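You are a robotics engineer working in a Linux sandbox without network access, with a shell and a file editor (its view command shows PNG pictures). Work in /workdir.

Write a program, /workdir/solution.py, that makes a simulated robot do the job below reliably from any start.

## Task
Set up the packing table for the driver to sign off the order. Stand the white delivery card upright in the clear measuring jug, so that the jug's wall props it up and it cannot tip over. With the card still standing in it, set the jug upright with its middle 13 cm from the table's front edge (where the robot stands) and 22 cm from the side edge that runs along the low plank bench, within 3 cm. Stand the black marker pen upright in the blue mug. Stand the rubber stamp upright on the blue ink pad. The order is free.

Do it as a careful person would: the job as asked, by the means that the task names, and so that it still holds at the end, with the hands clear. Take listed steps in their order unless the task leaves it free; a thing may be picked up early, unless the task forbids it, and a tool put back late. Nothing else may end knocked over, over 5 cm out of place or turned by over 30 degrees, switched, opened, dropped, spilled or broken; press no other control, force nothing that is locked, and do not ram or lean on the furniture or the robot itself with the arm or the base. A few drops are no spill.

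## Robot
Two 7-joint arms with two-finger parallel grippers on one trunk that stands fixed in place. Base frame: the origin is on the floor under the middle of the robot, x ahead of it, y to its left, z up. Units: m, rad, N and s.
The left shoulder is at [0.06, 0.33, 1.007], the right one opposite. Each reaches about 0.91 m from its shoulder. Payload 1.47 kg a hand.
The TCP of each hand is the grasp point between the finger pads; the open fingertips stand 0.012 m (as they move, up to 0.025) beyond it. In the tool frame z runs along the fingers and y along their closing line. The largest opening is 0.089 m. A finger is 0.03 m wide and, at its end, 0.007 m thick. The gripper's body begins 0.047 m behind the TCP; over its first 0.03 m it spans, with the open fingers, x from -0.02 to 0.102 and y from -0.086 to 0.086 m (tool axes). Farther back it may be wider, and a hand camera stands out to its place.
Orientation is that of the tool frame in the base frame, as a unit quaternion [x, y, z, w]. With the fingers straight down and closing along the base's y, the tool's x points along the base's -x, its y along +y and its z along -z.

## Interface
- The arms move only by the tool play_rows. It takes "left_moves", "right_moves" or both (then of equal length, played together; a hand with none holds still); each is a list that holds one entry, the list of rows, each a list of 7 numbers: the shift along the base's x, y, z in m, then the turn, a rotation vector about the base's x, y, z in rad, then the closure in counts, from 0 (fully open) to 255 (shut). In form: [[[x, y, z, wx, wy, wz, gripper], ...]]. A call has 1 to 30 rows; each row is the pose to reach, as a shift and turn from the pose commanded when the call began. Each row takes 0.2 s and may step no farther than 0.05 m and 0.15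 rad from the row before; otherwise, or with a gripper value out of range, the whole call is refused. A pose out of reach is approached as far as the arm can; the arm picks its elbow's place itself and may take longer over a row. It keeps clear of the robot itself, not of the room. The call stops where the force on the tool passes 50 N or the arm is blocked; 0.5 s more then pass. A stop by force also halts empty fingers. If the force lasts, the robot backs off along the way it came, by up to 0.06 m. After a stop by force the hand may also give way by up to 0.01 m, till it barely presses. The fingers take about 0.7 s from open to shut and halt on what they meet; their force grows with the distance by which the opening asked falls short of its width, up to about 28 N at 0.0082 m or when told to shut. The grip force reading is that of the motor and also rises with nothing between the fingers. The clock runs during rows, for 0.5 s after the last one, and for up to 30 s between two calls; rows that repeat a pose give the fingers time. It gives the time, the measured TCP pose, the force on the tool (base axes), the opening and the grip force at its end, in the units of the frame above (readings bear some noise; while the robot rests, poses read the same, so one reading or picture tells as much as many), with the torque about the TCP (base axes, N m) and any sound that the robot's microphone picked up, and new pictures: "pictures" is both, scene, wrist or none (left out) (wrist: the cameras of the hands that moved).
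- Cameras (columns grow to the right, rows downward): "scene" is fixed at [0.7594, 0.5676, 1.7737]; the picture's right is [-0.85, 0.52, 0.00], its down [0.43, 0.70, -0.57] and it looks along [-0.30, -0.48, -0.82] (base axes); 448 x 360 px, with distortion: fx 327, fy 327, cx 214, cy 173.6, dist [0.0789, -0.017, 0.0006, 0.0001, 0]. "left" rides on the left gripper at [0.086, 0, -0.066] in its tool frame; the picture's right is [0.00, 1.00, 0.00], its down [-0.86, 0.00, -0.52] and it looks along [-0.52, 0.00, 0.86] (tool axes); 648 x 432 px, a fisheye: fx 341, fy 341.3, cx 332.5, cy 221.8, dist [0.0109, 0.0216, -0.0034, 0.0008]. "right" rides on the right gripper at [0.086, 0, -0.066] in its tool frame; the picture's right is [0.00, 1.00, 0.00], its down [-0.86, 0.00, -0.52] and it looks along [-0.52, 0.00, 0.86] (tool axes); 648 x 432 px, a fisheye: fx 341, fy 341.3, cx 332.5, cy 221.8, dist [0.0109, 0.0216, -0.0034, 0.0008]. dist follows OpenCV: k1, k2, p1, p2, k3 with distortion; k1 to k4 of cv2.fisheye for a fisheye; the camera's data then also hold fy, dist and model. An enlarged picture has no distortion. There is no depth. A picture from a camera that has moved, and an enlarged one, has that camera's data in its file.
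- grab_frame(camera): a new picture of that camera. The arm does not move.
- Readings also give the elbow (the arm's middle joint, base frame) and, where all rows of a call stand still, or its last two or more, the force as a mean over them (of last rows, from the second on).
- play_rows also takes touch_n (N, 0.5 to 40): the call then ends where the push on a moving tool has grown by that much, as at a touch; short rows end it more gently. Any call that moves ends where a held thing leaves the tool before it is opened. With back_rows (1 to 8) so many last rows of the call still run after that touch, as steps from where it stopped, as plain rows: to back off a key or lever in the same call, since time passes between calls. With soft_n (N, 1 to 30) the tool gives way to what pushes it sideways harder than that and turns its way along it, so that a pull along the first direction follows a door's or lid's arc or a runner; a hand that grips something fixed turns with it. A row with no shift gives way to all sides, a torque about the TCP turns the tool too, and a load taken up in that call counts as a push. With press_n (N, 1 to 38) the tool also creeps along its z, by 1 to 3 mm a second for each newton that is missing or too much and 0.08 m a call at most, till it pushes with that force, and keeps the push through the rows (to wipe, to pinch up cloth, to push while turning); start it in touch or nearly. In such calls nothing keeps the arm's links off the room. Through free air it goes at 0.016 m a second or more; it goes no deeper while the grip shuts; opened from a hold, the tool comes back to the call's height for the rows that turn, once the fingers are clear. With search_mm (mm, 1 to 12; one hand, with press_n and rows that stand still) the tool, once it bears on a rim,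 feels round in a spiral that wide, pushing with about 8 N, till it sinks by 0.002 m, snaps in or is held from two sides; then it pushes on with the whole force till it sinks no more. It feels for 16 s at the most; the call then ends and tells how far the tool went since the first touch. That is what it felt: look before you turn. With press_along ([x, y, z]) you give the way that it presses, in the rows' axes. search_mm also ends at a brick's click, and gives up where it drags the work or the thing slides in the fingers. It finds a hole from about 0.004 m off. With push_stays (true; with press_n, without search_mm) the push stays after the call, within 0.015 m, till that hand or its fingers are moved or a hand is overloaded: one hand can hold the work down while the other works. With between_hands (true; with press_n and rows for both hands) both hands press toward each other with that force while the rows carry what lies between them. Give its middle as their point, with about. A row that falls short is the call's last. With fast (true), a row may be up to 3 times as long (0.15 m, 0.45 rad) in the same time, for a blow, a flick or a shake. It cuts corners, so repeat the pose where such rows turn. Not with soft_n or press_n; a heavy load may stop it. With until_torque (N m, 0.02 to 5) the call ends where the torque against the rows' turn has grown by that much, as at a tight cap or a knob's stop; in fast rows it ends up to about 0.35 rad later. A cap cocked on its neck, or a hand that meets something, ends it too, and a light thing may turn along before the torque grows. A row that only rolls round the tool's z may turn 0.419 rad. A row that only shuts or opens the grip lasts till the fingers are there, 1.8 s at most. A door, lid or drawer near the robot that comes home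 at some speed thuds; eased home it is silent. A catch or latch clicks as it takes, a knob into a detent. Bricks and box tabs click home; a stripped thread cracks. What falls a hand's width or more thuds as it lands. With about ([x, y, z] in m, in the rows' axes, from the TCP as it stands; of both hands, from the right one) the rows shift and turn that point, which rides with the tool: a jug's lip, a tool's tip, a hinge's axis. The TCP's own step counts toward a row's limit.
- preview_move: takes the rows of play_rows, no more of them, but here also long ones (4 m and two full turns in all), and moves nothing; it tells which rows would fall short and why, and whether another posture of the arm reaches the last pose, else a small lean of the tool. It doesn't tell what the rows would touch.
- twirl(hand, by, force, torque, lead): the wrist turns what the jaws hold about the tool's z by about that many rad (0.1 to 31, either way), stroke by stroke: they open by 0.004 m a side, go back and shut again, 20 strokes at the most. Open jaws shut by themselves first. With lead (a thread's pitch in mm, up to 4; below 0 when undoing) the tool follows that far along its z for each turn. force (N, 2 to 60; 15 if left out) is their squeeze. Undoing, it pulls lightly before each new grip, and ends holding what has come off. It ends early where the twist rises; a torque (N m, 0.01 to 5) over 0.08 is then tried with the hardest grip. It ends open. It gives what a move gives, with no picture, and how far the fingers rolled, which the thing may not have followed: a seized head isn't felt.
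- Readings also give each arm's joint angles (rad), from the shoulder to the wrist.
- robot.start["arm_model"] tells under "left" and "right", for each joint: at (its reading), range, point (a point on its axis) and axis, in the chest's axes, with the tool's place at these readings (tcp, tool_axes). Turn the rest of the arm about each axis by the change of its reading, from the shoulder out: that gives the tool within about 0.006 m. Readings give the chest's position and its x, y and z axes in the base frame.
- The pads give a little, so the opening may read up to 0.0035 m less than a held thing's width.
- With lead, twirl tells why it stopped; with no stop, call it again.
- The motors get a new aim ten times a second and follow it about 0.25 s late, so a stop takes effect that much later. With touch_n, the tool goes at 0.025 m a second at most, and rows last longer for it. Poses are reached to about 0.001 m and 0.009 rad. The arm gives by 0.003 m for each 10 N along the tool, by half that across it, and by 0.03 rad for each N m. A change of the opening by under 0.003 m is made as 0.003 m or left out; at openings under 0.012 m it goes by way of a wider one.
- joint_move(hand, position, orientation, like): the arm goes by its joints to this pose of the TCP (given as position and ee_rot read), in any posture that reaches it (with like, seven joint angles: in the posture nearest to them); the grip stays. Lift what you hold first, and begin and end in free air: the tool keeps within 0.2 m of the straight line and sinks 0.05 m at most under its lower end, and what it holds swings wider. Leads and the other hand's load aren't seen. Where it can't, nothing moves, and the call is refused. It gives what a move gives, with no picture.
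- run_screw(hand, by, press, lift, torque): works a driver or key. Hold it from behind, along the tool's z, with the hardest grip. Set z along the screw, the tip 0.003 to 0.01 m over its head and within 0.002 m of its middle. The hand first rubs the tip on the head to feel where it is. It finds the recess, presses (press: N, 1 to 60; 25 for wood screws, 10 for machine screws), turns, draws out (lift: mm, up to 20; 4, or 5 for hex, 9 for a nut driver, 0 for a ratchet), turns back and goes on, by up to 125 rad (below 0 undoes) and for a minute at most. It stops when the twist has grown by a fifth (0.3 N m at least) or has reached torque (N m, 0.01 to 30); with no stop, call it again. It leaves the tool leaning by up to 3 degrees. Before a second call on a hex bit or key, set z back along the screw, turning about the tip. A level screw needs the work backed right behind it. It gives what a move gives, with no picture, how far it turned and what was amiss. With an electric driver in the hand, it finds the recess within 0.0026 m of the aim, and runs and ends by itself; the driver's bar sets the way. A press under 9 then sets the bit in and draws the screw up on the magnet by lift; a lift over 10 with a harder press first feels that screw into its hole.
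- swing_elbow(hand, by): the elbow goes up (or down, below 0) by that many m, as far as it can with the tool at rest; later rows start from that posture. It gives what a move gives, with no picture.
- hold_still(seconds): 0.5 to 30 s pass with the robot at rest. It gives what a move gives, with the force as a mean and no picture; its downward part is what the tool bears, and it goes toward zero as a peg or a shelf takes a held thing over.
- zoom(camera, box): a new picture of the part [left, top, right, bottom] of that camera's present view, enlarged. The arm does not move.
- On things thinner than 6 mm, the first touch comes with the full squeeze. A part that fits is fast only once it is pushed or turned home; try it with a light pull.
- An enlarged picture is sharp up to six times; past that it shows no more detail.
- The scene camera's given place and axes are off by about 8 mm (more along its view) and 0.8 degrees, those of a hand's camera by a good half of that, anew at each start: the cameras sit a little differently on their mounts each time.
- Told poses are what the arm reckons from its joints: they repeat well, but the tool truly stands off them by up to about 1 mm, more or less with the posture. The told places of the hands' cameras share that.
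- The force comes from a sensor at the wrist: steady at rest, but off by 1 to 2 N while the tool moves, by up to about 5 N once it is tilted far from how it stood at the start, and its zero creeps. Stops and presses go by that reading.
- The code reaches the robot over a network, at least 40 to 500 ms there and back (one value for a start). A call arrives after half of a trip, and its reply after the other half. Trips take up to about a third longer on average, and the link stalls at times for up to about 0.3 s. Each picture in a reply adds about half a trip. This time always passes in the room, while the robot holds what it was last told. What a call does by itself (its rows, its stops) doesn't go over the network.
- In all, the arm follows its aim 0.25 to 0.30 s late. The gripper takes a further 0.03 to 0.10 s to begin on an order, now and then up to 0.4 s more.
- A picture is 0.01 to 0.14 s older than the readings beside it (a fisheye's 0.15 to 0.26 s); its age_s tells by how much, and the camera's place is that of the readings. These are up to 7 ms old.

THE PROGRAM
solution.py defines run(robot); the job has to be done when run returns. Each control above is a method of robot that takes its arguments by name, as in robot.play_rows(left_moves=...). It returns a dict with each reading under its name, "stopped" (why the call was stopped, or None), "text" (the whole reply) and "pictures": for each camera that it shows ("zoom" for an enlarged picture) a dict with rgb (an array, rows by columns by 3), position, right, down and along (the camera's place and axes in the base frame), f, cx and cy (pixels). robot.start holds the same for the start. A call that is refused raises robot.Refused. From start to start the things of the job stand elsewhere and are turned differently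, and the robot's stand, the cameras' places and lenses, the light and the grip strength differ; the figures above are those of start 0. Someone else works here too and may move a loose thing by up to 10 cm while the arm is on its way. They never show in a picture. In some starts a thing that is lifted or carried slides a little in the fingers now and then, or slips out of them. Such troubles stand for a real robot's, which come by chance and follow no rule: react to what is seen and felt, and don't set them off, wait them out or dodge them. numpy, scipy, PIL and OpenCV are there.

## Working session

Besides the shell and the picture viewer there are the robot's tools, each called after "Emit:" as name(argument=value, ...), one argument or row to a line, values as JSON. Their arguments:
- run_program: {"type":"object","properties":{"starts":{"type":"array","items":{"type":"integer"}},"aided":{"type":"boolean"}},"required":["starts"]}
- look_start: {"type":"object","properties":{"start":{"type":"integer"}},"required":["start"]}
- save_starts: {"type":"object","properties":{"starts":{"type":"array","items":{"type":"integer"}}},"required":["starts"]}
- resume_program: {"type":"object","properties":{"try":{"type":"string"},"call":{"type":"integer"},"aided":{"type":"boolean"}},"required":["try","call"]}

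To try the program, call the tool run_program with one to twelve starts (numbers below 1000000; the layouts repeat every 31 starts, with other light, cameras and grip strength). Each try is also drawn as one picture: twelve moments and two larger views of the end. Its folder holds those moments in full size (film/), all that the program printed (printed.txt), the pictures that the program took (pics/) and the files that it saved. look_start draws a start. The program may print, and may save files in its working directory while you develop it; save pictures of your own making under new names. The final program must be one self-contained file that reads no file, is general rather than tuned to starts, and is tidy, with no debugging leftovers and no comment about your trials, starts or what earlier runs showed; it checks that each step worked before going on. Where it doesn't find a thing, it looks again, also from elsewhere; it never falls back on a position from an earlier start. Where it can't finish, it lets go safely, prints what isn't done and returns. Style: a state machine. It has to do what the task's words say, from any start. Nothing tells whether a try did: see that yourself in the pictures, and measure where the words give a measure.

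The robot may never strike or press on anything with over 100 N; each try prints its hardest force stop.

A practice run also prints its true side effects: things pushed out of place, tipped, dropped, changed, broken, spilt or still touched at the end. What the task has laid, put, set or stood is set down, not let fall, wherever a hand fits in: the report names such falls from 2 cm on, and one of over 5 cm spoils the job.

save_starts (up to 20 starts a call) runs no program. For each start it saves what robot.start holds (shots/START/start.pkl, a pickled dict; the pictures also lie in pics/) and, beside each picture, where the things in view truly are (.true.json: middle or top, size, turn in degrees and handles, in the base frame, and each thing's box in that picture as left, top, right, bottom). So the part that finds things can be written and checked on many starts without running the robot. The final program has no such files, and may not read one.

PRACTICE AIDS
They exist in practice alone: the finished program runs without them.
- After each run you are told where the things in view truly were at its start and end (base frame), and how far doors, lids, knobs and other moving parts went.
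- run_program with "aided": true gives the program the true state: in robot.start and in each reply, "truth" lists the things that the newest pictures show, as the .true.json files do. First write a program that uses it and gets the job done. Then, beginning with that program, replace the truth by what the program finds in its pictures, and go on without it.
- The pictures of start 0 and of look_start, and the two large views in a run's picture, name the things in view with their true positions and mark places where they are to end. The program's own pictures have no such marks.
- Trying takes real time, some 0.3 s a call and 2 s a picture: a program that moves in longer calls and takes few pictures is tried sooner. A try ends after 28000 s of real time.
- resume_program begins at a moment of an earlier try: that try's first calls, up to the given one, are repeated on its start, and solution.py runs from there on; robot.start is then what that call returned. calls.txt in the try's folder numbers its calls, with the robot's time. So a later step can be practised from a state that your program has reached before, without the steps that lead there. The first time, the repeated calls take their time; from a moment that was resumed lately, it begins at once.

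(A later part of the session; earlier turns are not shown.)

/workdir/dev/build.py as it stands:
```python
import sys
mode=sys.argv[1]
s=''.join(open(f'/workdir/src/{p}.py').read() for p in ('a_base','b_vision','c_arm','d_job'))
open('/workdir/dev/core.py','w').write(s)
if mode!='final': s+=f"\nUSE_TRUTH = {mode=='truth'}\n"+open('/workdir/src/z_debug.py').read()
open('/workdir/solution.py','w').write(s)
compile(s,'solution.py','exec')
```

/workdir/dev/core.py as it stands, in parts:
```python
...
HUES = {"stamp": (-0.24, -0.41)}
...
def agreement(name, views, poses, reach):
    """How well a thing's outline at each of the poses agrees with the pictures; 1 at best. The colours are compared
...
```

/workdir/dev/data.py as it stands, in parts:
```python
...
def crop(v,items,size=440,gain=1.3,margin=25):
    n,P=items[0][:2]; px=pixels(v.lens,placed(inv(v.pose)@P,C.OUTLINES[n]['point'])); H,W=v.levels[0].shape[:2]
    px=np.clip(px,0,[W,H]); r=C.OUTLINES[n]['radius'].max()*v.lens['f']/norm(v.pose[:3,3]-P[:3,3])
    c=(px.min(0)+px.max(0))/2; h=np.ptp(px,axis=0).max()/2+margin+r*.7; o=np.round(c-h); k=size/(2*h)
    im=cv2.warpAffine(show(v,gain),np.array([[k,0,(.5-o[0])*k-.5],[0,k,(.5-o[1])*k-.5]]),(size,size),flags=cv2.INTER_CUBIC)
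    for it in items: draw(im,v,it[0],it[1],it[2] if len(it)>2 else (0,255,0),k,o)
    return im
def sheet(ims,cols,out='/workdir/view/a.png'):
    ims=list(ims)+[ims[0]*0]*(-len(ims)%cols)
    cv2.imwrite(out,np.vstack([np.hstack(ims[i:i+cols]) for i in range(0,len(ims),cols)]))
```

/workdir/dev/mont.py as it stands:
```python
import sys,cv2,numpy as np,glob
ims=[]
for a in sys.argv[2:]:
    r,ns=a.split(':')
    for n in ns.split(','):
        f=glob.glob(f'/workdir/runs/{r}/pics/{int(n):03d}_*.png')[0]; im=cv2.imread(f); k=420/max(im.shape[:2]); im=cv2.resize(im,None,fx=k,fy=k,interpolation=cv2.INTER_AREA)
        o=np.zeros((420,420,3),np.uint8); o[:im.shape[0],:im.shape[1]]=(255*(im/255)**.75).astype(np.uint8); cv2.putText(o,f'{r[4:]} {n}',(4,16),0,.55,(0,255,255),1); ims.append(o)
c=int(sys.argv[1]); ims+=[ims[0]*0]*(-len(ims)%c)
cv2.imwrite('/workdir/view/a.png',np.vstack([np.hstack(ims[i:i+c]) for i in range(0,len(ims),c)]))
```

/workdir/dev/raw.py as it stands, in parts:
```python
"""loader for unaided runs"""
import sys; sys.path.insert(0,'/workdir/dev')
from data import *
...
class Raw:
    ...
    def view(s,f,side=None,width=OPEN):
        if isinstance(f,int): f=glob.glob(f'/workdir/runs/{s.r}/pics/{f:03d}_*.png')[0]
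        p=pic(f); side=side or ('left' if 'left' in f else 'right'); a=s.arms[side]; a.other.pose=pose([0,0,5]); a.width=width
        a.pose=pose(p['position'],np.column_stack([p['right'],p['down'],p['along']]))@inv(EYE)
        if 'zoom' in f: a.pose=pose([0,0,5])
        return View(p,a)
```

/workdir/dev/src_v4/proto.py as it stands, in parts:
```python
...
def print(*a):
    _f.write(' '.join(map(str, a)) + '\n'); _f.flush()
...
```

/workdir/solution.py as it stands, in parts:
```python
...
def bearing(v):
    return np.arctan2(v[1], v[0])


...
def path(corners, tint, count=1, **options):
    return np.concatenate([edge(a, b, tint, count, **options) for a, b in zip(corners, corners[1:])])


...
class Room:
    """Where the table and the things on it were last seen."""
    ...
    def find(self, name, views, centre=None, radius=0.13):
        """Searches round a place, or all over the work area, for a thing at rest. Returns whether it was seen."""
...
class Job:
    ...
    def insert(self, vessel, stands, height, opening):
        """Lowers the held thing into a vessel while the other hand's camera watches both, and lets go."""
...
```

View /workdir/runs/033_start152/film.png

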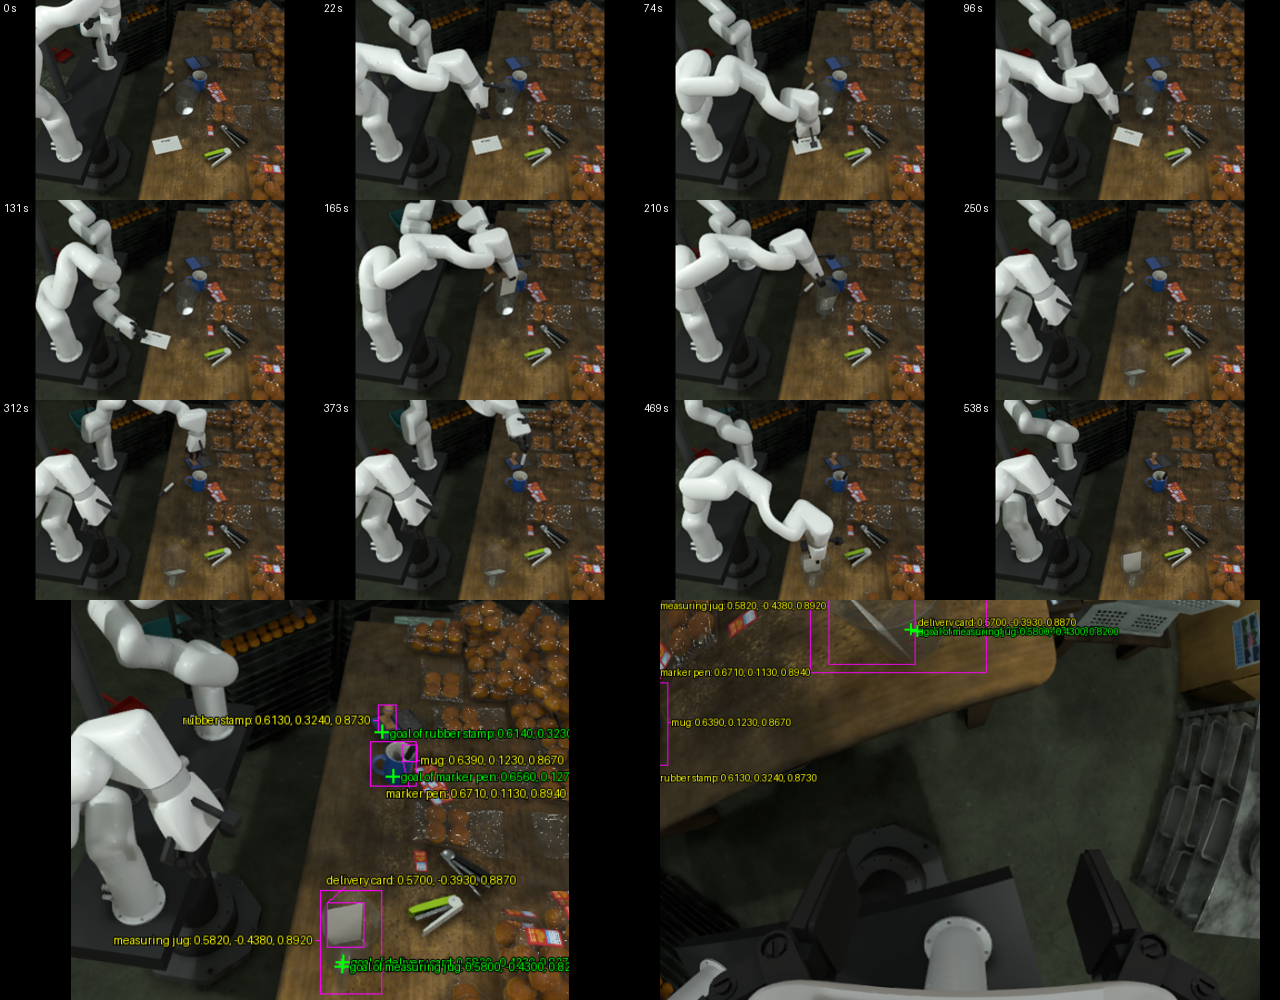

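```bash
cd /workdir; python3 dev/mont.py 4 033_start152:118,125,127,155,161,169,172,180; cat > /tmp/t6.py <<'EOF'
import sys; sys.path.insert(0,'/workdir/dev')
from raw import *
R=Raw('033_start152'); room=Room(); room.table=R.table
_f=C.fit
def spy(*x,**k):
    r=_f(*x,**k); spy.last=r; return r
C.fit=spy
print(R.W['mug'][:3,3])
for n,s in ((155,'left'),(158,'left'),(169,'right'),(172,'right'),(180,'left')):
    room.find('mug',[R.view(n,s)],R.W['mug'][:3,3],.02); P,q=spy.last; print(n,P[:3,3],'%.0f %.2f'%(np.degrees(bearing(P[:3,0])),q))
room.things={'pad':R.W['pad']}; print(R.W['pad'][:3,3])
for n in (127,):
    room.find('stamp',[R.view(n,'left')],R.W['pad'][:3,3],.06); P,q=spy.last; print(n,(inv(R.W['pad'])@P)[:3],q)
EOF
python3 dev/build.py debug; OMP_NUM_THREADS=1 python3 /tmp/t6.py; python3 dev/build.py final; cmp solution.py dev/final_v4.py
```

```text
[0.6549 0.1303 0.82  ]
155 [0.6532 0.1292 0.82  ] 27 0.82
158 [0.6286 0.1063 0.82  ] 171 0.21
169 [0.6564 0.1262 0.82  ] -60 0.69
172 [0.6561 0.126  0.82  ] 35 0.71
180 [0.655  0.1253 0.82  ] -167 0.74
[0.614 0.323 0.834]
127 [[-0.9982 -0.0599  0.      0.0085]
 [ 0.0599 -0.9982  0.     -0.0016]
 [ 0.      0.      1.      0.    ]] 0.41184272766113283
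```

View /workdir/view/a.png

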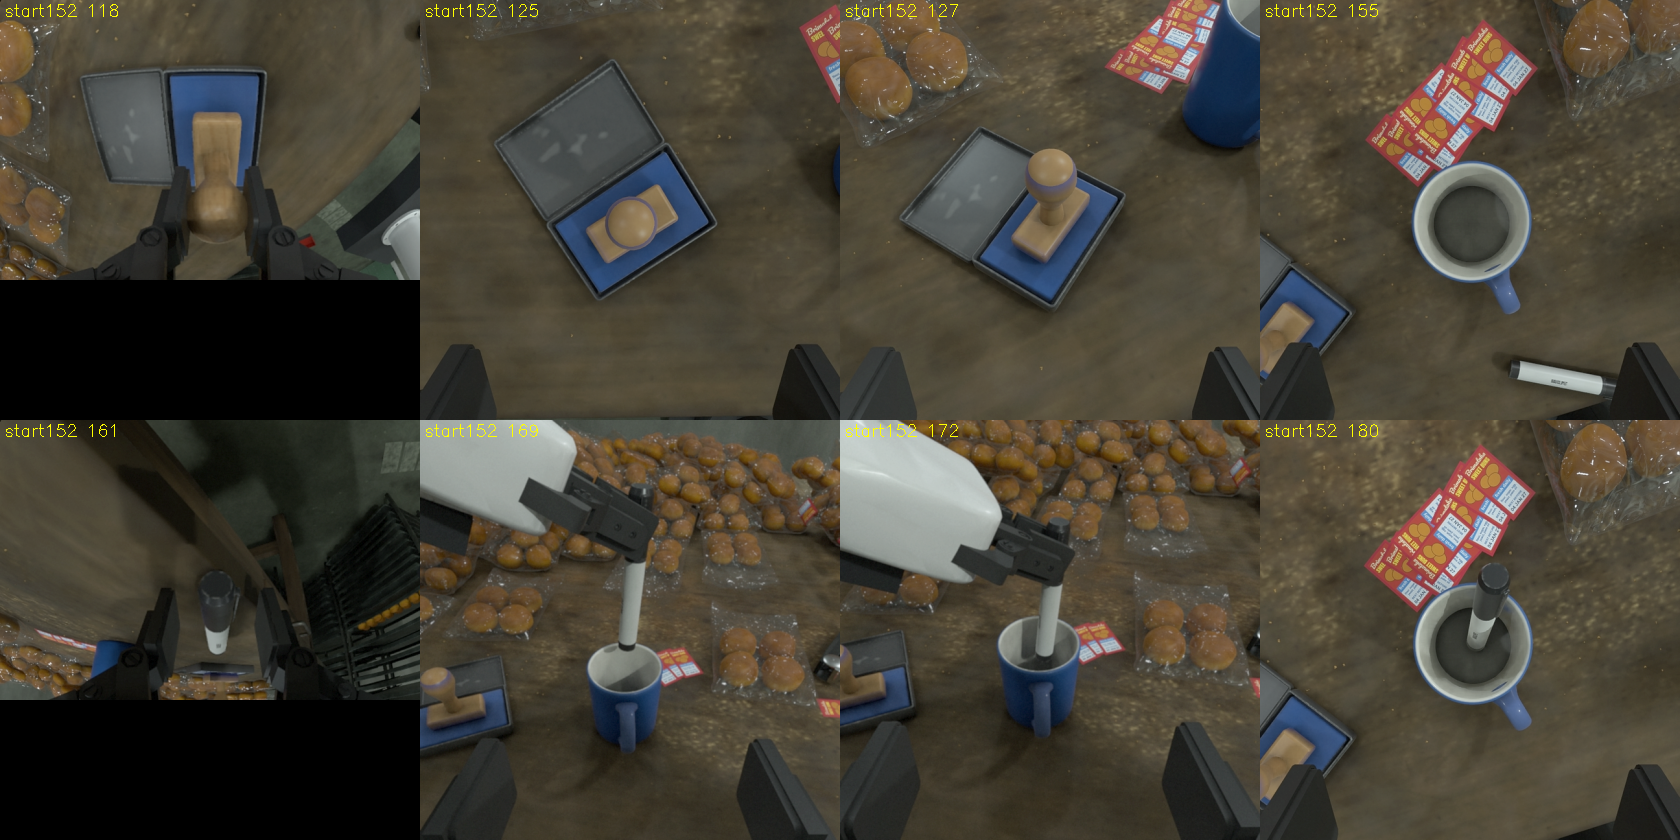

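```bash
cd /workdir; cat > /tmp/t7.py <<'EOF'
import sys; sys.path.insert(0,'/workdir/dev')
from raw import *
R=Raw('033_start152'); room=Room(); room.table=R.table
_f=C.fit
def spy(*x,**k):
    r=_f(*x,**k); spy.last=r; print('    fit',r[0][:3,3],'up %.1f yaw %.0f s %.2f'%(r[0][2,2],np.degrees(bearing(r[0][:3,0])),r[1])); return r
C.fit=spy
v=R.view(155,'left'); room.find('mug',[v],R.W['mug'][:3,3],.02); P=spy.last[0]; Q,q=_f('mug',[v],[R.W['mug']],.002); print('true',q,Q[:3,3],np.degrees(bearing(Q[:3,0])))
for reach in (.003,.002,.0012): print(reach,agreement('mug',[v],np.array([P,Q]),reach))
ims=[crop(v,[('mug',Q),('mug',P,(0,0,255))],520,margin=70)]
room.things={'pad':R.W['pad']}; v=R.view(127,'left'); room.find('stamp',[v],R.W['pad'][:3,3],.06); P=spy.last[0]
Q,q=_f('stamp',[v],[R.W['pad']],.003); print('true',q,Q[:3,3])
for reach in (.007,.005,.003,.0012):
    a=agreement('stamp',[v],np.array([P,Q]),reach); H=C.HUES.pop('stamp'); print(reach,a,agreement('stamp',[v],np.array([P,Q]),reach)); C.HUES['stamp']=H
ims.append(crop(v,[('stamp',Q),('stamp',P,(0,0,255))],520)); sheet(ims,2)
EOF
python3 dev/build.py debug; OMP_NUM_THREADS=1 python3 /tmp/t7.py; python3 dev/build.py final
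```

```text
    fit [0.6529 0.1293 0.82  ] up 1.0 yaw -13 s 0.70
    fit [0.6532 0.1292 0.82  ] up 1.0 yaw 27 s 0.82
true 0.814159665788923 [0.653  0.1293 0.82  ] -172.33741009258452
0.003 [0.7697 0.763 ]
0.002 [0.7958 0.7965]
0.0012 [0.8191 0.8142]
    fit [0.6171 0.3149 0.834 ] up 1.0 yaw 119 s 0.41
    fit [0.5948 0.3274 0.85  ] up 0.0 yaw 68 s 0.51
    fit [0.6141 0.3273 0.854 ] up -0.3 yaw 36 s 0.47
    fit [0.6172 0.3149 0.834 ] up 1.0 yaw 119 s 0.41
true 0.6565478324890137 [0.614  0.3206 0.834 ]
0.007 [0.8401 0.6597] [0.8401 0.6597]
0.005 [0.7782 0.5896] [0.7782 0.5896]
0.003 [0.5424 0.5314] [0.5966 0.6154]
0.0012 [0.4118 0.6565] [0.4315 0.6565]
```

View /workdir/view/a.png

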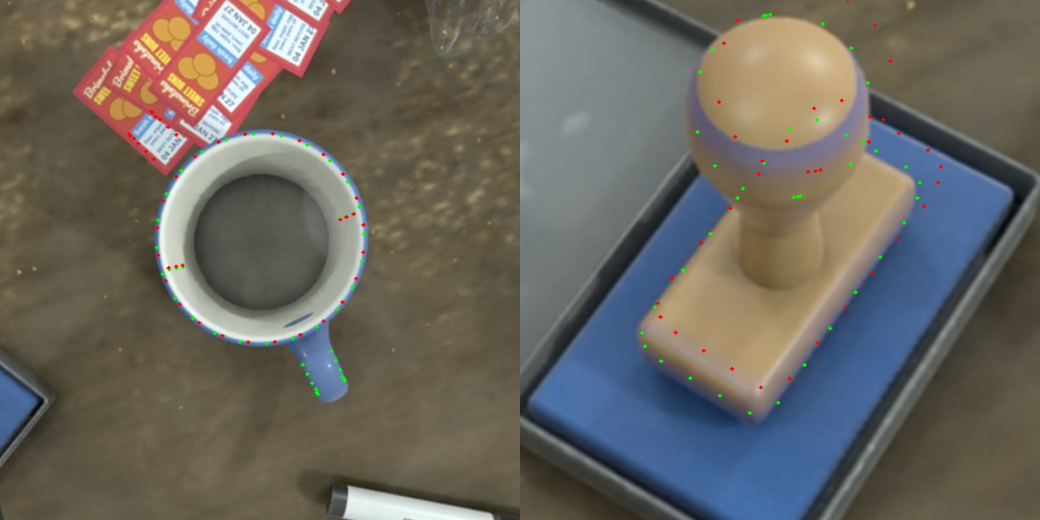

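```bash
cd /workdir && cmp solution.py dev/final_v4.py && echo same && wc -l solution.py src/*.py && ls
```

```text
same
  1384 solution.py
   147 src/a_base.py
   255 src/b_vision.py
   140 src/c_arm.py
   842 src/d_job.py
   121 src/motion0.py
   154 src/proto.py
    70 src/protohead.py
    33 src/test1.py
    96 src/z_debug.py
  3242 total
dev
pics
runs
shots
solution.py
src
start0
view
```

```bash
cd /workdir && cat src/a_base.py src/b_vision.py | head -520
```

```text
"""Sets up the packing table: card into the jug, jug to its place, stamp onto the ink pad, pen into the mug.

A state machine (Job) drives two arms (Arm). It keeps a model of the table and of the things on it (Room), which it
fills and checks by fitting each thing's outline to the pictures of the hand cameras (View, fit). Poses are 4 x 4
matrices in the base frame; lengths are in metres and angles in radians.
"""
from enum import Enum, auto
from itertools import combinations, product

import cv2
import numpy as np
from numpy import pi, radians
from numpy.linalg import inv, norm
from scipy.optimize import least_squares
from scipy.spatial.transform import Rotation

# The table's frame has its origin on top, at the corner by the bench (to the robot's right): x runs back from the
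# front edge and y along it.
TABLE_HEIGHT = 0.82                  # nominal; measured with the cameras and by touch
JUG_PLACE = np.array([0.13, 0.22])
WORK_AREA = (0.0, 0.15), (0.32, 1.3)   # where loose things are searched for
STOCK_LINE, STOCK_HEIGHT = 0.26, 0.05  # behind this line lie staplers and bagged buns

# A thing's frame lies in the middle of the card and of the pen (x to its cap), on the ink (y to the lid), and under
# the middle of the stamp, the jug and the mug (x to the handle).
CARD_LENGTH, CARD_WIDTH, CARD_THICKNESS = 0.127, 0.076, 0.002
JUG_HEIGHT, JUG_RIM, JUG_BASE, JUG_FLOOR = 0.145, 0.0585, 0.049, 0.005
JUG_HANDLE, JUG_MIDDLE = np.array([0.093, 0.0, 0.125]), np.array([0.005, 0.0, 0.0])
PEN_LENGTH, PEN_RADIUS, PEN_BARREL = 0.135, 0.009, (-0.059, 0.02)
MUG_HEIGHT, MUG_RADIUS, MUG_FLOOR = 0.095, 0.039, 0.008
STAMP_BLOCK, KNOB_HEIGHT, KNOB_RADIUS = (0.062, 0.032, 0.022), 0.062, 0.016
PAD_LENGTH, PAD_WIDTH, PAD_HEIGHT, PAD_LID = 0.1, 0.062, 0.014, 0.072

OPEN = 0.089
CAMERA_PLACE, CAMERA_PITCH = np.array([0.086, 0.0, -0.066]), radians(31.2)
UP = np.array([0.0, 0.0, 1.0])


class Setback(Exception):
    """A step did not go as planned."""


# ---------------------------------------------------------------------------------------------------- geometry

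def unit(v):
    v = np.asarray(v, float)
    return v / np.maximum(norm(v, axis=-1, keepdims=True), 1e-9)


def heading(angle):
    return np.stack([np.cos(angle), np.sin(angle), 0.0 * angle], -1)


def bearing(v):
    return np.arctan2(v[1], v[0])


def wrap(angle, period=2 * pi):
    return (angle + period / 2) % period - period / 2


def turn(vector):
    return Rotation.from_rotvec(vector).as_matrix()


def turn_between(a, b):
    return Rotation.from_matrix(b[:3, :3] @ a[:3, :3].T).as_rotvec()


def pose(place=(0, 0, 0), axes=np.eye(3)):
    result = np.eye(4)
    result[:3, :3], result[:3, 3] = axes, place
    return result


def planar(x, y, angle):
    """Poses shifted in the x-y plane and turned about z; takes numbers or arrays."""
    x, y, angle = np.broadcast_arrays(x, y, angle)
    result = np.tile(np.eye(4), x.shape + (1, 1))
    result[..., :3, 0], result[..., :3, 1] = heading(angle), heading(angle + pi / 2)
    result[..., 0, 3], result[..., 1, 3] = x, y
    return result


def shifted(a, shift):
    return pose(a[:3, 3] + shift, a[:3, :3])


def backed(a, distance):
    """A tool pose drawn back along its fingers."""
    return shifted(a, -distance * a[:3, 2])


def blend(a, b, share):
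    return pose(a[:3, 3] + share * (b[:3, 3] - a[:3, 3]), turn(share * turn_between(a, b)) @ a[:3, :3])


def line(a, b, count):
    return [blend(a, b, share) for share in np.linspace(0, 1, count)]


def apart(a, b):
    return norm(a[:3, 3] - b[:3, 3]), norm(turn_between(a, b))


def placed(poses, points):
    """Points given in the frame of one pose or of many, in the frame that the poses are given in."""
    origin = poses[:3, 3] if poses.ndim == 2 else poses[..., None, :3, 3]
    return np.asarray(points, poses.dtype) @ np.swapaxes(poses[..., :3, :3], -1, -2) + origin


def aim(azimuth, tilt=0.0, roll=0.0):
    """Tool axes with the fingers tilted from straight down toward the azimuth; unrolled, the camera is on top."""
    return turn(UP * azimuth) @ turn([0, -tilt, 0]) @ np.diag([1.0, -1.0, -1.0]) @ turn(UP * roll)


def lattice(low, high, step=0.02):
    """Points that fill a box, its corners included."""
    ticks = [np.linspace(a, b, int(np.ceil((b - a) / step - 1e-6)) + 1) for a, b in zip(low, high)]
    return np.stack(np.meshgrid(*ticks), -1).reshape(-1, len(ticks))


def ring(radius, height, count=16):
    return radius * heading(np.arange(count) * 2 * pi / count) + height * UP


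def tip_length(opening):
    """How far the fingertips stand beyond the TCP; the fingers swing on a parallel linkage."""
    return np.sqrt(0.055 ** 2 - (opening / 2 - 0.009) ** 2) - 0.030


def finger_points(opening):
    """The blade and the linkage of the finger on the tool's +y side."""
    y, z = opening / 2, tip_length(opening)
    blade = lattice([-0.015, y, z - 0.036], [0.015, y + 0.009, z])
    linkage = np.vstack([lattice([-0.017, y + 0.022, z - 0.042], [0.017, y + 0.022, z - 0.042]),
                         lattice([-0.02, y + 0.04, z - 0.085], [0.02, y + 0.04, z - 0.058])])
    return blade, linkage


def hand_points(opening):
    """The hand in the tool frame: its two blades, and all the rest of it with camera and wrist."""
    blade, linkage = finger_points(opening)
    rest = [linkage, linkage * [1, -1, 1], lattice([-0.02, -0.04, -0.047], [0.02, 0.04, -0.047]),
            lattice([-0.04, -0.055, -0.27], [0.04, 0.055, -0.09], 0.045),
            lattice([0.055, -0.025, -0.1], [0.103, 0.025, -0.047], 0.027)]
    return np.vstack([blade, blade * [1, -1, 1]]), np.vstack(rest)


# ---------------------------------------------------------------------------------------------------- pictures

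def pixels(lens, seen):
    """Where points given in a camera's frame fall in its picture."""
    x, y, z = seen[..., 0], seen[..., 1], seen[..., 2]
    if lens.get("model") == "fisheye":
        radius = np.hypot(x, y) + 1e-9
        angle = np.arctan2(radius, z)
        square, (k1, k2, k3, k4) = angle * angle, map(float, lens["dist"])
        scale = angle * (1 + square * (k1 + square * (k2 + square * (k3 + square * k4)))) / radius
    else:
        scale = 1 / np.maximum(z, 1e-3)
    return np.stack([lens["cx"] + lens["f"] * x * scale, lens["cy"] + lens.get("fy", lens["f"]) * y * scale], -1)


class View:
    """A hand camera's picture without distortion, as a pyramid of four layers: the logarithms of red, green and
    blue, and a weight that is zero wherever the picture ends or a hand hides the scene."""

    def __init__(self, picture, arm):
        self.arm = arm
        self.told = pose(picture["position"], np.column_stack([picture[key] for key in ("right", "down", "along")]))
        self.lens = {key: float(picture[key]) for key in ("f", "cx", "cy")}
        colour = np.log(picture["rgb"].astype(np.float32) + 10)
        weight = np.ones(colour.shape[:2], np.float32)
        if picture.get("model") == "fisheye":
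            self.lens.update(cx=480.0, cy=300.0)
            x, y = np.meshgrid(np.arange(-480, 480), np.arange(-300, 300))
            source = pixels(picture, np.dstack([x, y, np.full(x.shape, picture["f"])])).astype(np.float32)
            colour = cv2.remap(colour, source, None, cv2.INTER_LINEAR, borderMode=cv2.BORDER_REPLICATE)
            weight = cv2.remap(weight, source, None, cv2.INTER_NEAREST)
        for hand in (arm, arm.other):
            blade, linkage = finger_points(hand.width)
            knuckle = np.vstack([linkage, blade[blade[:, 2] == blade[:, 2].min()], [0, 0, -0.07]])
            parts = [part * [1, side, 1] for part in (blade, knuckle) for side in (1, -1)]
            for part in parts + ([] if hand is arm else [lattice([-0.04, -0.055, -0.2], [0.04, 0.055, -0.07])]):
                seen = placed(inv(self.pose) @ hand.pose, part)
                if seen[:, 2].min() > 0.01:
                    hull = cv2.convexHull(pixels(self.lens, seen).astype(np.int32))
                    cv2.fillConvexPoly(weight, hull, 0)
                    cv2.polylines(weight, [hull], True, 0, 14)
        self.levels = [np.dstack([cv2.GaussianBlur(colour, (0, 0), 0.7), weight])]
        for _ in range(5):
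            self.levels.append(cv2.pyrDown(self.levels[-1]))

    @property
    def pose(self):
        return self.told @ self.arm.mount

    def sample(self, seen, level=0):
        """The layers at rows of points given in the camera's frame."""
        spots = (pixels(self.lens, seen) / 2 ** level).astype(np.float32)
        return cv2.remap(self.levels[level], spots, None, cv2.INTER_LINEAR)


def calibrate(views, table):
    """Corrects the mounts of the cameras so that the table's grain falls on the same places in all the views."""
    step = 0.00125
    x, y = np.meshgrid(np.arange(0.0, 0.32, step), np.arange(0.0, 1.3, step))
    top = placed(table, np.dstack([x, y, 0 * x]))
    grains, masks = [], []
    for view in views:
        layers = view.sample(placed(inv(view.pose), top))
        grey = layers[..., :3].mean(-1)
        grain = cv2.GaussianBlur(grey, (0, 0), 1) - cv2.GaussianBlur(grey, (0, 0), 6)
        grain /= np.sqrt(cv2.GaussianBlur(grain * grain, (0, 0), 8)) + 0.01
        grains.append(np.clip(128 + 45 * grain, 0, 255).astype(np.uint8))
        masks.append(cv2.erode((layers[..., 3] > 0.99).astype(np.uint8), np.ones((31, 31))))
    matches = []
    for a, b in combinations(range(len(views)), 2):
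        here = cv2.goodFeaturesToTrack(grains[a], 150, 0.05, 12, mask=masks[a] & masks[b], blockSize=15)
        if here is None:
            continue
        there = cv2.calcOpticalFlowPyrLK(grains[a], grains[b], here, None, winSize=(25, 25), maxLevel=2)[0]
        alike = [cv2.matchTemplate(cv2.getRectSubPix(grains[b], (25, 25), q), cv2.getRectSubPix(grains[a], (25, 25), p),
                                   cv2.TM_CCOEFF_NORMED)[0, 0] > 0.75
                 for p, q in zip(here[:, 0].tolist(), there[:, 0].tolist())]
        matches.append([(views[i], placed(inv(views[i].pose) @ table, np.pad(spots[alike, 0] * step, ((0, 0), (0, 1)))))
                        for i, spots in ((a, here), (b, there))])
    arms = list(dict.fromkeys(view.arm for view in views))

    def on_top(view, rays):
        eye = inv(table) @ view.pose
        rays = rays @ eye[:3, :3].T
        return eye[:2, 3] - rays[:, :2] / rays[:, 2:] * eye[2, 3]

    def misfits(numbers):
        for arm, (shift, twist) in zip(arms, numbers.reshape(-1, 2, 3)):
            arm.mount = pose(0.004 * shift, turn(0.007 * twist))
        return np.concatenate([0.7 * numbers] + [(on_top(*a) - on_top(*b)).ravel() / 0.0007 for a, b in matches])

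    numbers = least_squares(misfits, np.zeros(6 * len(arms)), loss="soft_l1").x
    misfits(least_squares(misfits, numbers, loss="cauchy").x)


# ---------------------------------------------------------------------------------------------------- outlines

EDGE = np.dtype([("point", "f4", 3), ("along", "f4", 3), ("outward", "f4", 3), ("face", "f4", 3), ("radius", "f4"),
                 ("corner", "f4"), ("tint", "f4", 3), ("profile", "f4", 3)])
STEP, STRIPE = (1, 0, -1), (-0.5, 1, -0.5)      # weights of the colours just inside an edge, on it and just outside
# How a colour differs from what lies around it, as weights of the logarithms of red, green and blue.
PALE, WHITE, BLACK, BLUE = (0, 0, 3), (1, 1, 1), (-4, 0, 0), (-2, 0, 3)
WOOD, GLASS, HAZE, TABLE = (0, 6, -1), (-9, 0, 17), (-10, 0, 14), (8, -4, -2)


def edge(start, end, tint, count, outward=None, face=(0, 0, 0), radius=0.0, corner=0.0, profile=STEP):
    """Samples of a straight edge, with the thing to its left as seen from above unless outward says otherwise.

    With a radius it is one side of a cylinder or ball round that line. An edge on a face shows only while the face
    is turned to the camera, and that of a box (corner 0.7) only while it is part of the silhouette.
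    """
    span = np.subtract(end, start)
    outward = unit(np.cross(span, UP) * (not radius) if outward is None else outward)
    return np.array([(start + span * (i + 0.5) / count, unit(span), outward, unit(face), radius, corner, tint, profile)
                     for i in range(count)], EDGE)


def path(corners, tint, count=1, **options):
    return np.concatenate([edge(a, b, tint, count, **options) for a, b in zip(corners, corners[1:])])


def rectangle(centre, length, width, tint, count):
    corners = np.array([[1, 1, 0], [-1, 1, 0], [-1, -1, 0], [1, -1, 0], [1, 1, 0]]) * [length / 2, width / 2, 0]
    return path(corners + centre, tint, count)


def circle(radius, height, tint, count):
    corners = ring(radius / np.cos(pi / count), height, count)
    return path([*corners, corners[0]], tint)


def band(x, radius, tint, outward):
    """A change of colour round a cylinder that lies along the x axis."""
    corners = ring(radius, x, 14)[:, ::-1]
    return np.concatenate([edge(a, b, tint, 1, (outward, 0, 0), (a + b) * [0, 1, 1])
                           for a, b in zip(corners, np.roll(corners, 1, 0))])


def rod(start, end, radius, tint, count):
    return np.concatenate([edge(a, b, tint, count, radius=radius) for a, b in ((start, end), (end, start))])


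def ball(centre, radius, tint):
    return np.concatenate([rod(centre - 1e-4 * way, centre + 1e-4 * way, radius, tint, 1)
                           for way in np.vstack([ring(1, 0, 8)[:4], ring(1, 1, 4)])])


def box(low, high, tint, counts):
    edges = []
    for axis, signs in product(range(3), product([1, -1], repeat=2)):
        outward = np.insert(signs, axis, 0)
        start, end = np.where(outward > 0, high, low), np.where(outward < 0, low, high)
        edges.append(edge(start, end, tint, counts[axis], outward, corner=0.707))
    return np.concatenate(edges)


def jug_outline():
    angles = np.linspace(0, 2 * pi, 57)
    radii = np.interp(np.abs(angles - pi), radians([0, 7, 19, 32]), [0.0715, 0.07, 0.062, JUG_RIM])
    handle = np.array([[0.063, -0.011, 0.136], [0.097, -0.011, 0.13], [0.097, 0.011, 0.13], [0.063, 0.011, 0.136]])
    rim = radii[:, None] * heading(angles) + JUG_HEIGHT * UP
    return [path(rim, GLASS, profile=STRIPE), path(rim[::2] * [1.02, 1.02, 1], HAZE),
            circle(JUG_BASE - 0.002, JUG_FLOOR, HAZE, 24), path(handle, HAZE, 4)]


def pen_outline():
    barrel, cap, tip = np.outer([*PEN_BARREL, PEN_LENGTH / 2], [1, 0, 0])
    return [rod(barrel, cap, PEN_RADIUS - 0.0005, PALE, 7), rod(cap, tip, PEN_RADIUS, BLACK, 7),
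            band(cap[0], PEN_RADIUS, WHITE, 1), band(barrel[0], PEN_RADIUS, WHITE, -1)]


def mug_outline():
    handle = np.array([[0.05, 0, 0.078], [0.07, 0, 0.066], [0.07, 0, 0.045]])
    return [circle(MUG_RADIUS - 0.0003, MUG_HEIGHT, WHITE, 24), rod(0.015 * UP, 0.085 * UP, MUG_RADIUS, BLUE, 3),
            rod(*handle[:2], 0.0065, BLUE, 4), rod(*handle[1:], 0.0065, BLUE, 2)]


OUTLINES = {name: np.concatenate(parts) for name, parts in {
    "table": [edge((0, 1.2, 0), (0.003, 0.07, 0), TABLE, 50), edge((0.006, 0.06, 0), (0.03, 0.04, 0), TABLE, 5),
              edge((0.04, 0.037, 0), (0.25, 0.002, 0), TABLE, 30)],
    "card": [rectangle(0, CARD_LENGTH, CARD_WIDTH, PALE, 8)],
    "jug": jug_outline(),
    "pen": pen_outline(),
    "mug": mug_outline(),
    "stamp": [box((-0.03, -0.0145, 0.005), (0.03, 0.0145, 0.0165), WOOD, (6, 4, 2)),
              ball(KNOB_HEIGHT * UP, KNOB_RADIUS - 0.001, WOOD)],
    "pad": [rectangle(0, PAD_LENGTH, PAD_WIDTH, BLUE, 7), rectangle((0, PAD_LID, -0.007), 0.11, PAD_LID, HAZE, 3)],
}.items()}
# The hue that most of a thing's outline has to show on its inside: the logarithms of green / red and blue / green.
HUES = {"stamp": (-0.24, -0.41)}
FINEST_REACH = 0.0012
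LEVEL, SPACE = [np.eye(3)], [np.roll(np.eye(3), axis, 1) for axis in range(3)]    # planes to move a fit in
STRAY_COST = 12     # loss of agreement for each metre between a fit and the pose that was expected


def agreement(name, views, poses, reach):
    """How well a thing's outline at each of the poses agrees with the pictures; 1 at best. The colours are compared
    at the distance reach to either side of each edge."""
    edges = OUTLINES[name]
    total, shown, wanted = np.zeros((3, len(poses)))
    for view in views:
        local = (inv(view.pose) @ poses).astype(np.float32)
        centres = placed(local, [edges["point"].mean(0)])[:, 0]
        chosen = np.flatnonzero(centres[:, 2] > 0.5 * norm(centres, axis=1))
        for batch in (chosen[i:i + 500] for i in range(0, len(chosen), 500)):
            axes, points = local[batch, :3, :3], placed(local[batch], edges["point"])
            rays = points @ axes
            sideways = np.cross(rays, edges["along"])
            sideways /= np.sqrt(np.einsum("pek,pek->pe", sideways, sideways))[..., None] + 1e-9
            facing = np.einsum("pek,ek->pe", sideways, edges["outward"])
            showing = (np.abs(facing) >= edges["corner"]) & (np.einsum("pek,ek->pe", rays, edges["face"]) <= 0)
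            sideways = np.where(facing[..., None] < 0, -sideways, sideways) @ axes.swapaxes(1, 2)
            pixel = float(np.median(points[..., ::5, 2].clip(0.03))) / view.lens["f"]
            level, span = int(np.clip(np.log2(reach / pixel / 1.5), 0, 5)), max(float(reach), 2.2 * pixel)
            layers = np.array([view.sample(points + sideways * (edges["radius"][:, None] + side * span), level)
                               for side in (-1, 0, 1)])
            contrast = np.einsum("spek,sek->pe", layers[..., :3], edges["profile"].T[..., None] * edges["tint"])
            weight = layers[..., 3].min(0) * showing
            match = np.tanh(contrast)
            if name in HUES:
                alike = norm(np.diff(layers[0, ..., :3]) - HUES[name], axis=-1) < 0.2
                match *= np.minimum(1, (alike * weight).sum(1) / (0.55 * weight.sum(1) + 1e-6))[:, None]
            total[batch] += (weight * match).sum(1)
            shown[batch] += weight.sum(1)
            wanted[batch] = showing.sum(1)
    return total / np.maximum(shown, 0.6 * wanted + 1e-6)


def fit(name, views, guesses, reach, planes=LEVEL, expected=None):
    """The pose that agrees best with the pictures, and its agreement.

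    One guess has to be right to within the reach; the guesses may come in rows of which only the best one counts.
    They are shifted and turned in the x-y plane of each of the given sets of axes, in ever smaller steps. Where a
    pose is expected, straying from it costs a little.
    """
    edges = OUTLINES[name]
    middle = edges["point"].mean(0)
    extent = norm(edges["point"] - middle, axis=1).mean()
    moves = np.array(list(product([0, -1, 1], repeat=3))).T

    def best(options, reach, count):
        scores = agreement(name, views, options.reshape(-1, 4, 4), reach).reshape(options.shape[:2])
        if expected is not None:
            scores -= STRAY_COST * norm(placed(options - expected, edges["point"][::6]), axis=-1).mean(-1)
        rows = np.argsort(-scores.max(1))[:count]
        return options[rows, scores.argmax(1)[rows]]

    poses = best(np.reshape(guesses, (len(guesses), -1, 4, 4)), reach, 40)
    for step, plane in product(reach * 0.7 * 0.75 ** np.arange(np.log(0.0002 / reach) / np.log(0.75)), planes):
        frames = np.array([pose(place, plane) for place in placed(poses, [middle])[:, 0]])[:, None]
        options = frames @ planar(*moves * [[step], [step], [step / extent]]) @ inv(frames) @ poses[:, None]
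        poses = best(options, max(1.5 * step, FINEST_REACH), 1 + int(0.75 * len(poses)))
    return poses[0], agreement(name, views, poses[:1], FINEST_REACH)[0]
```

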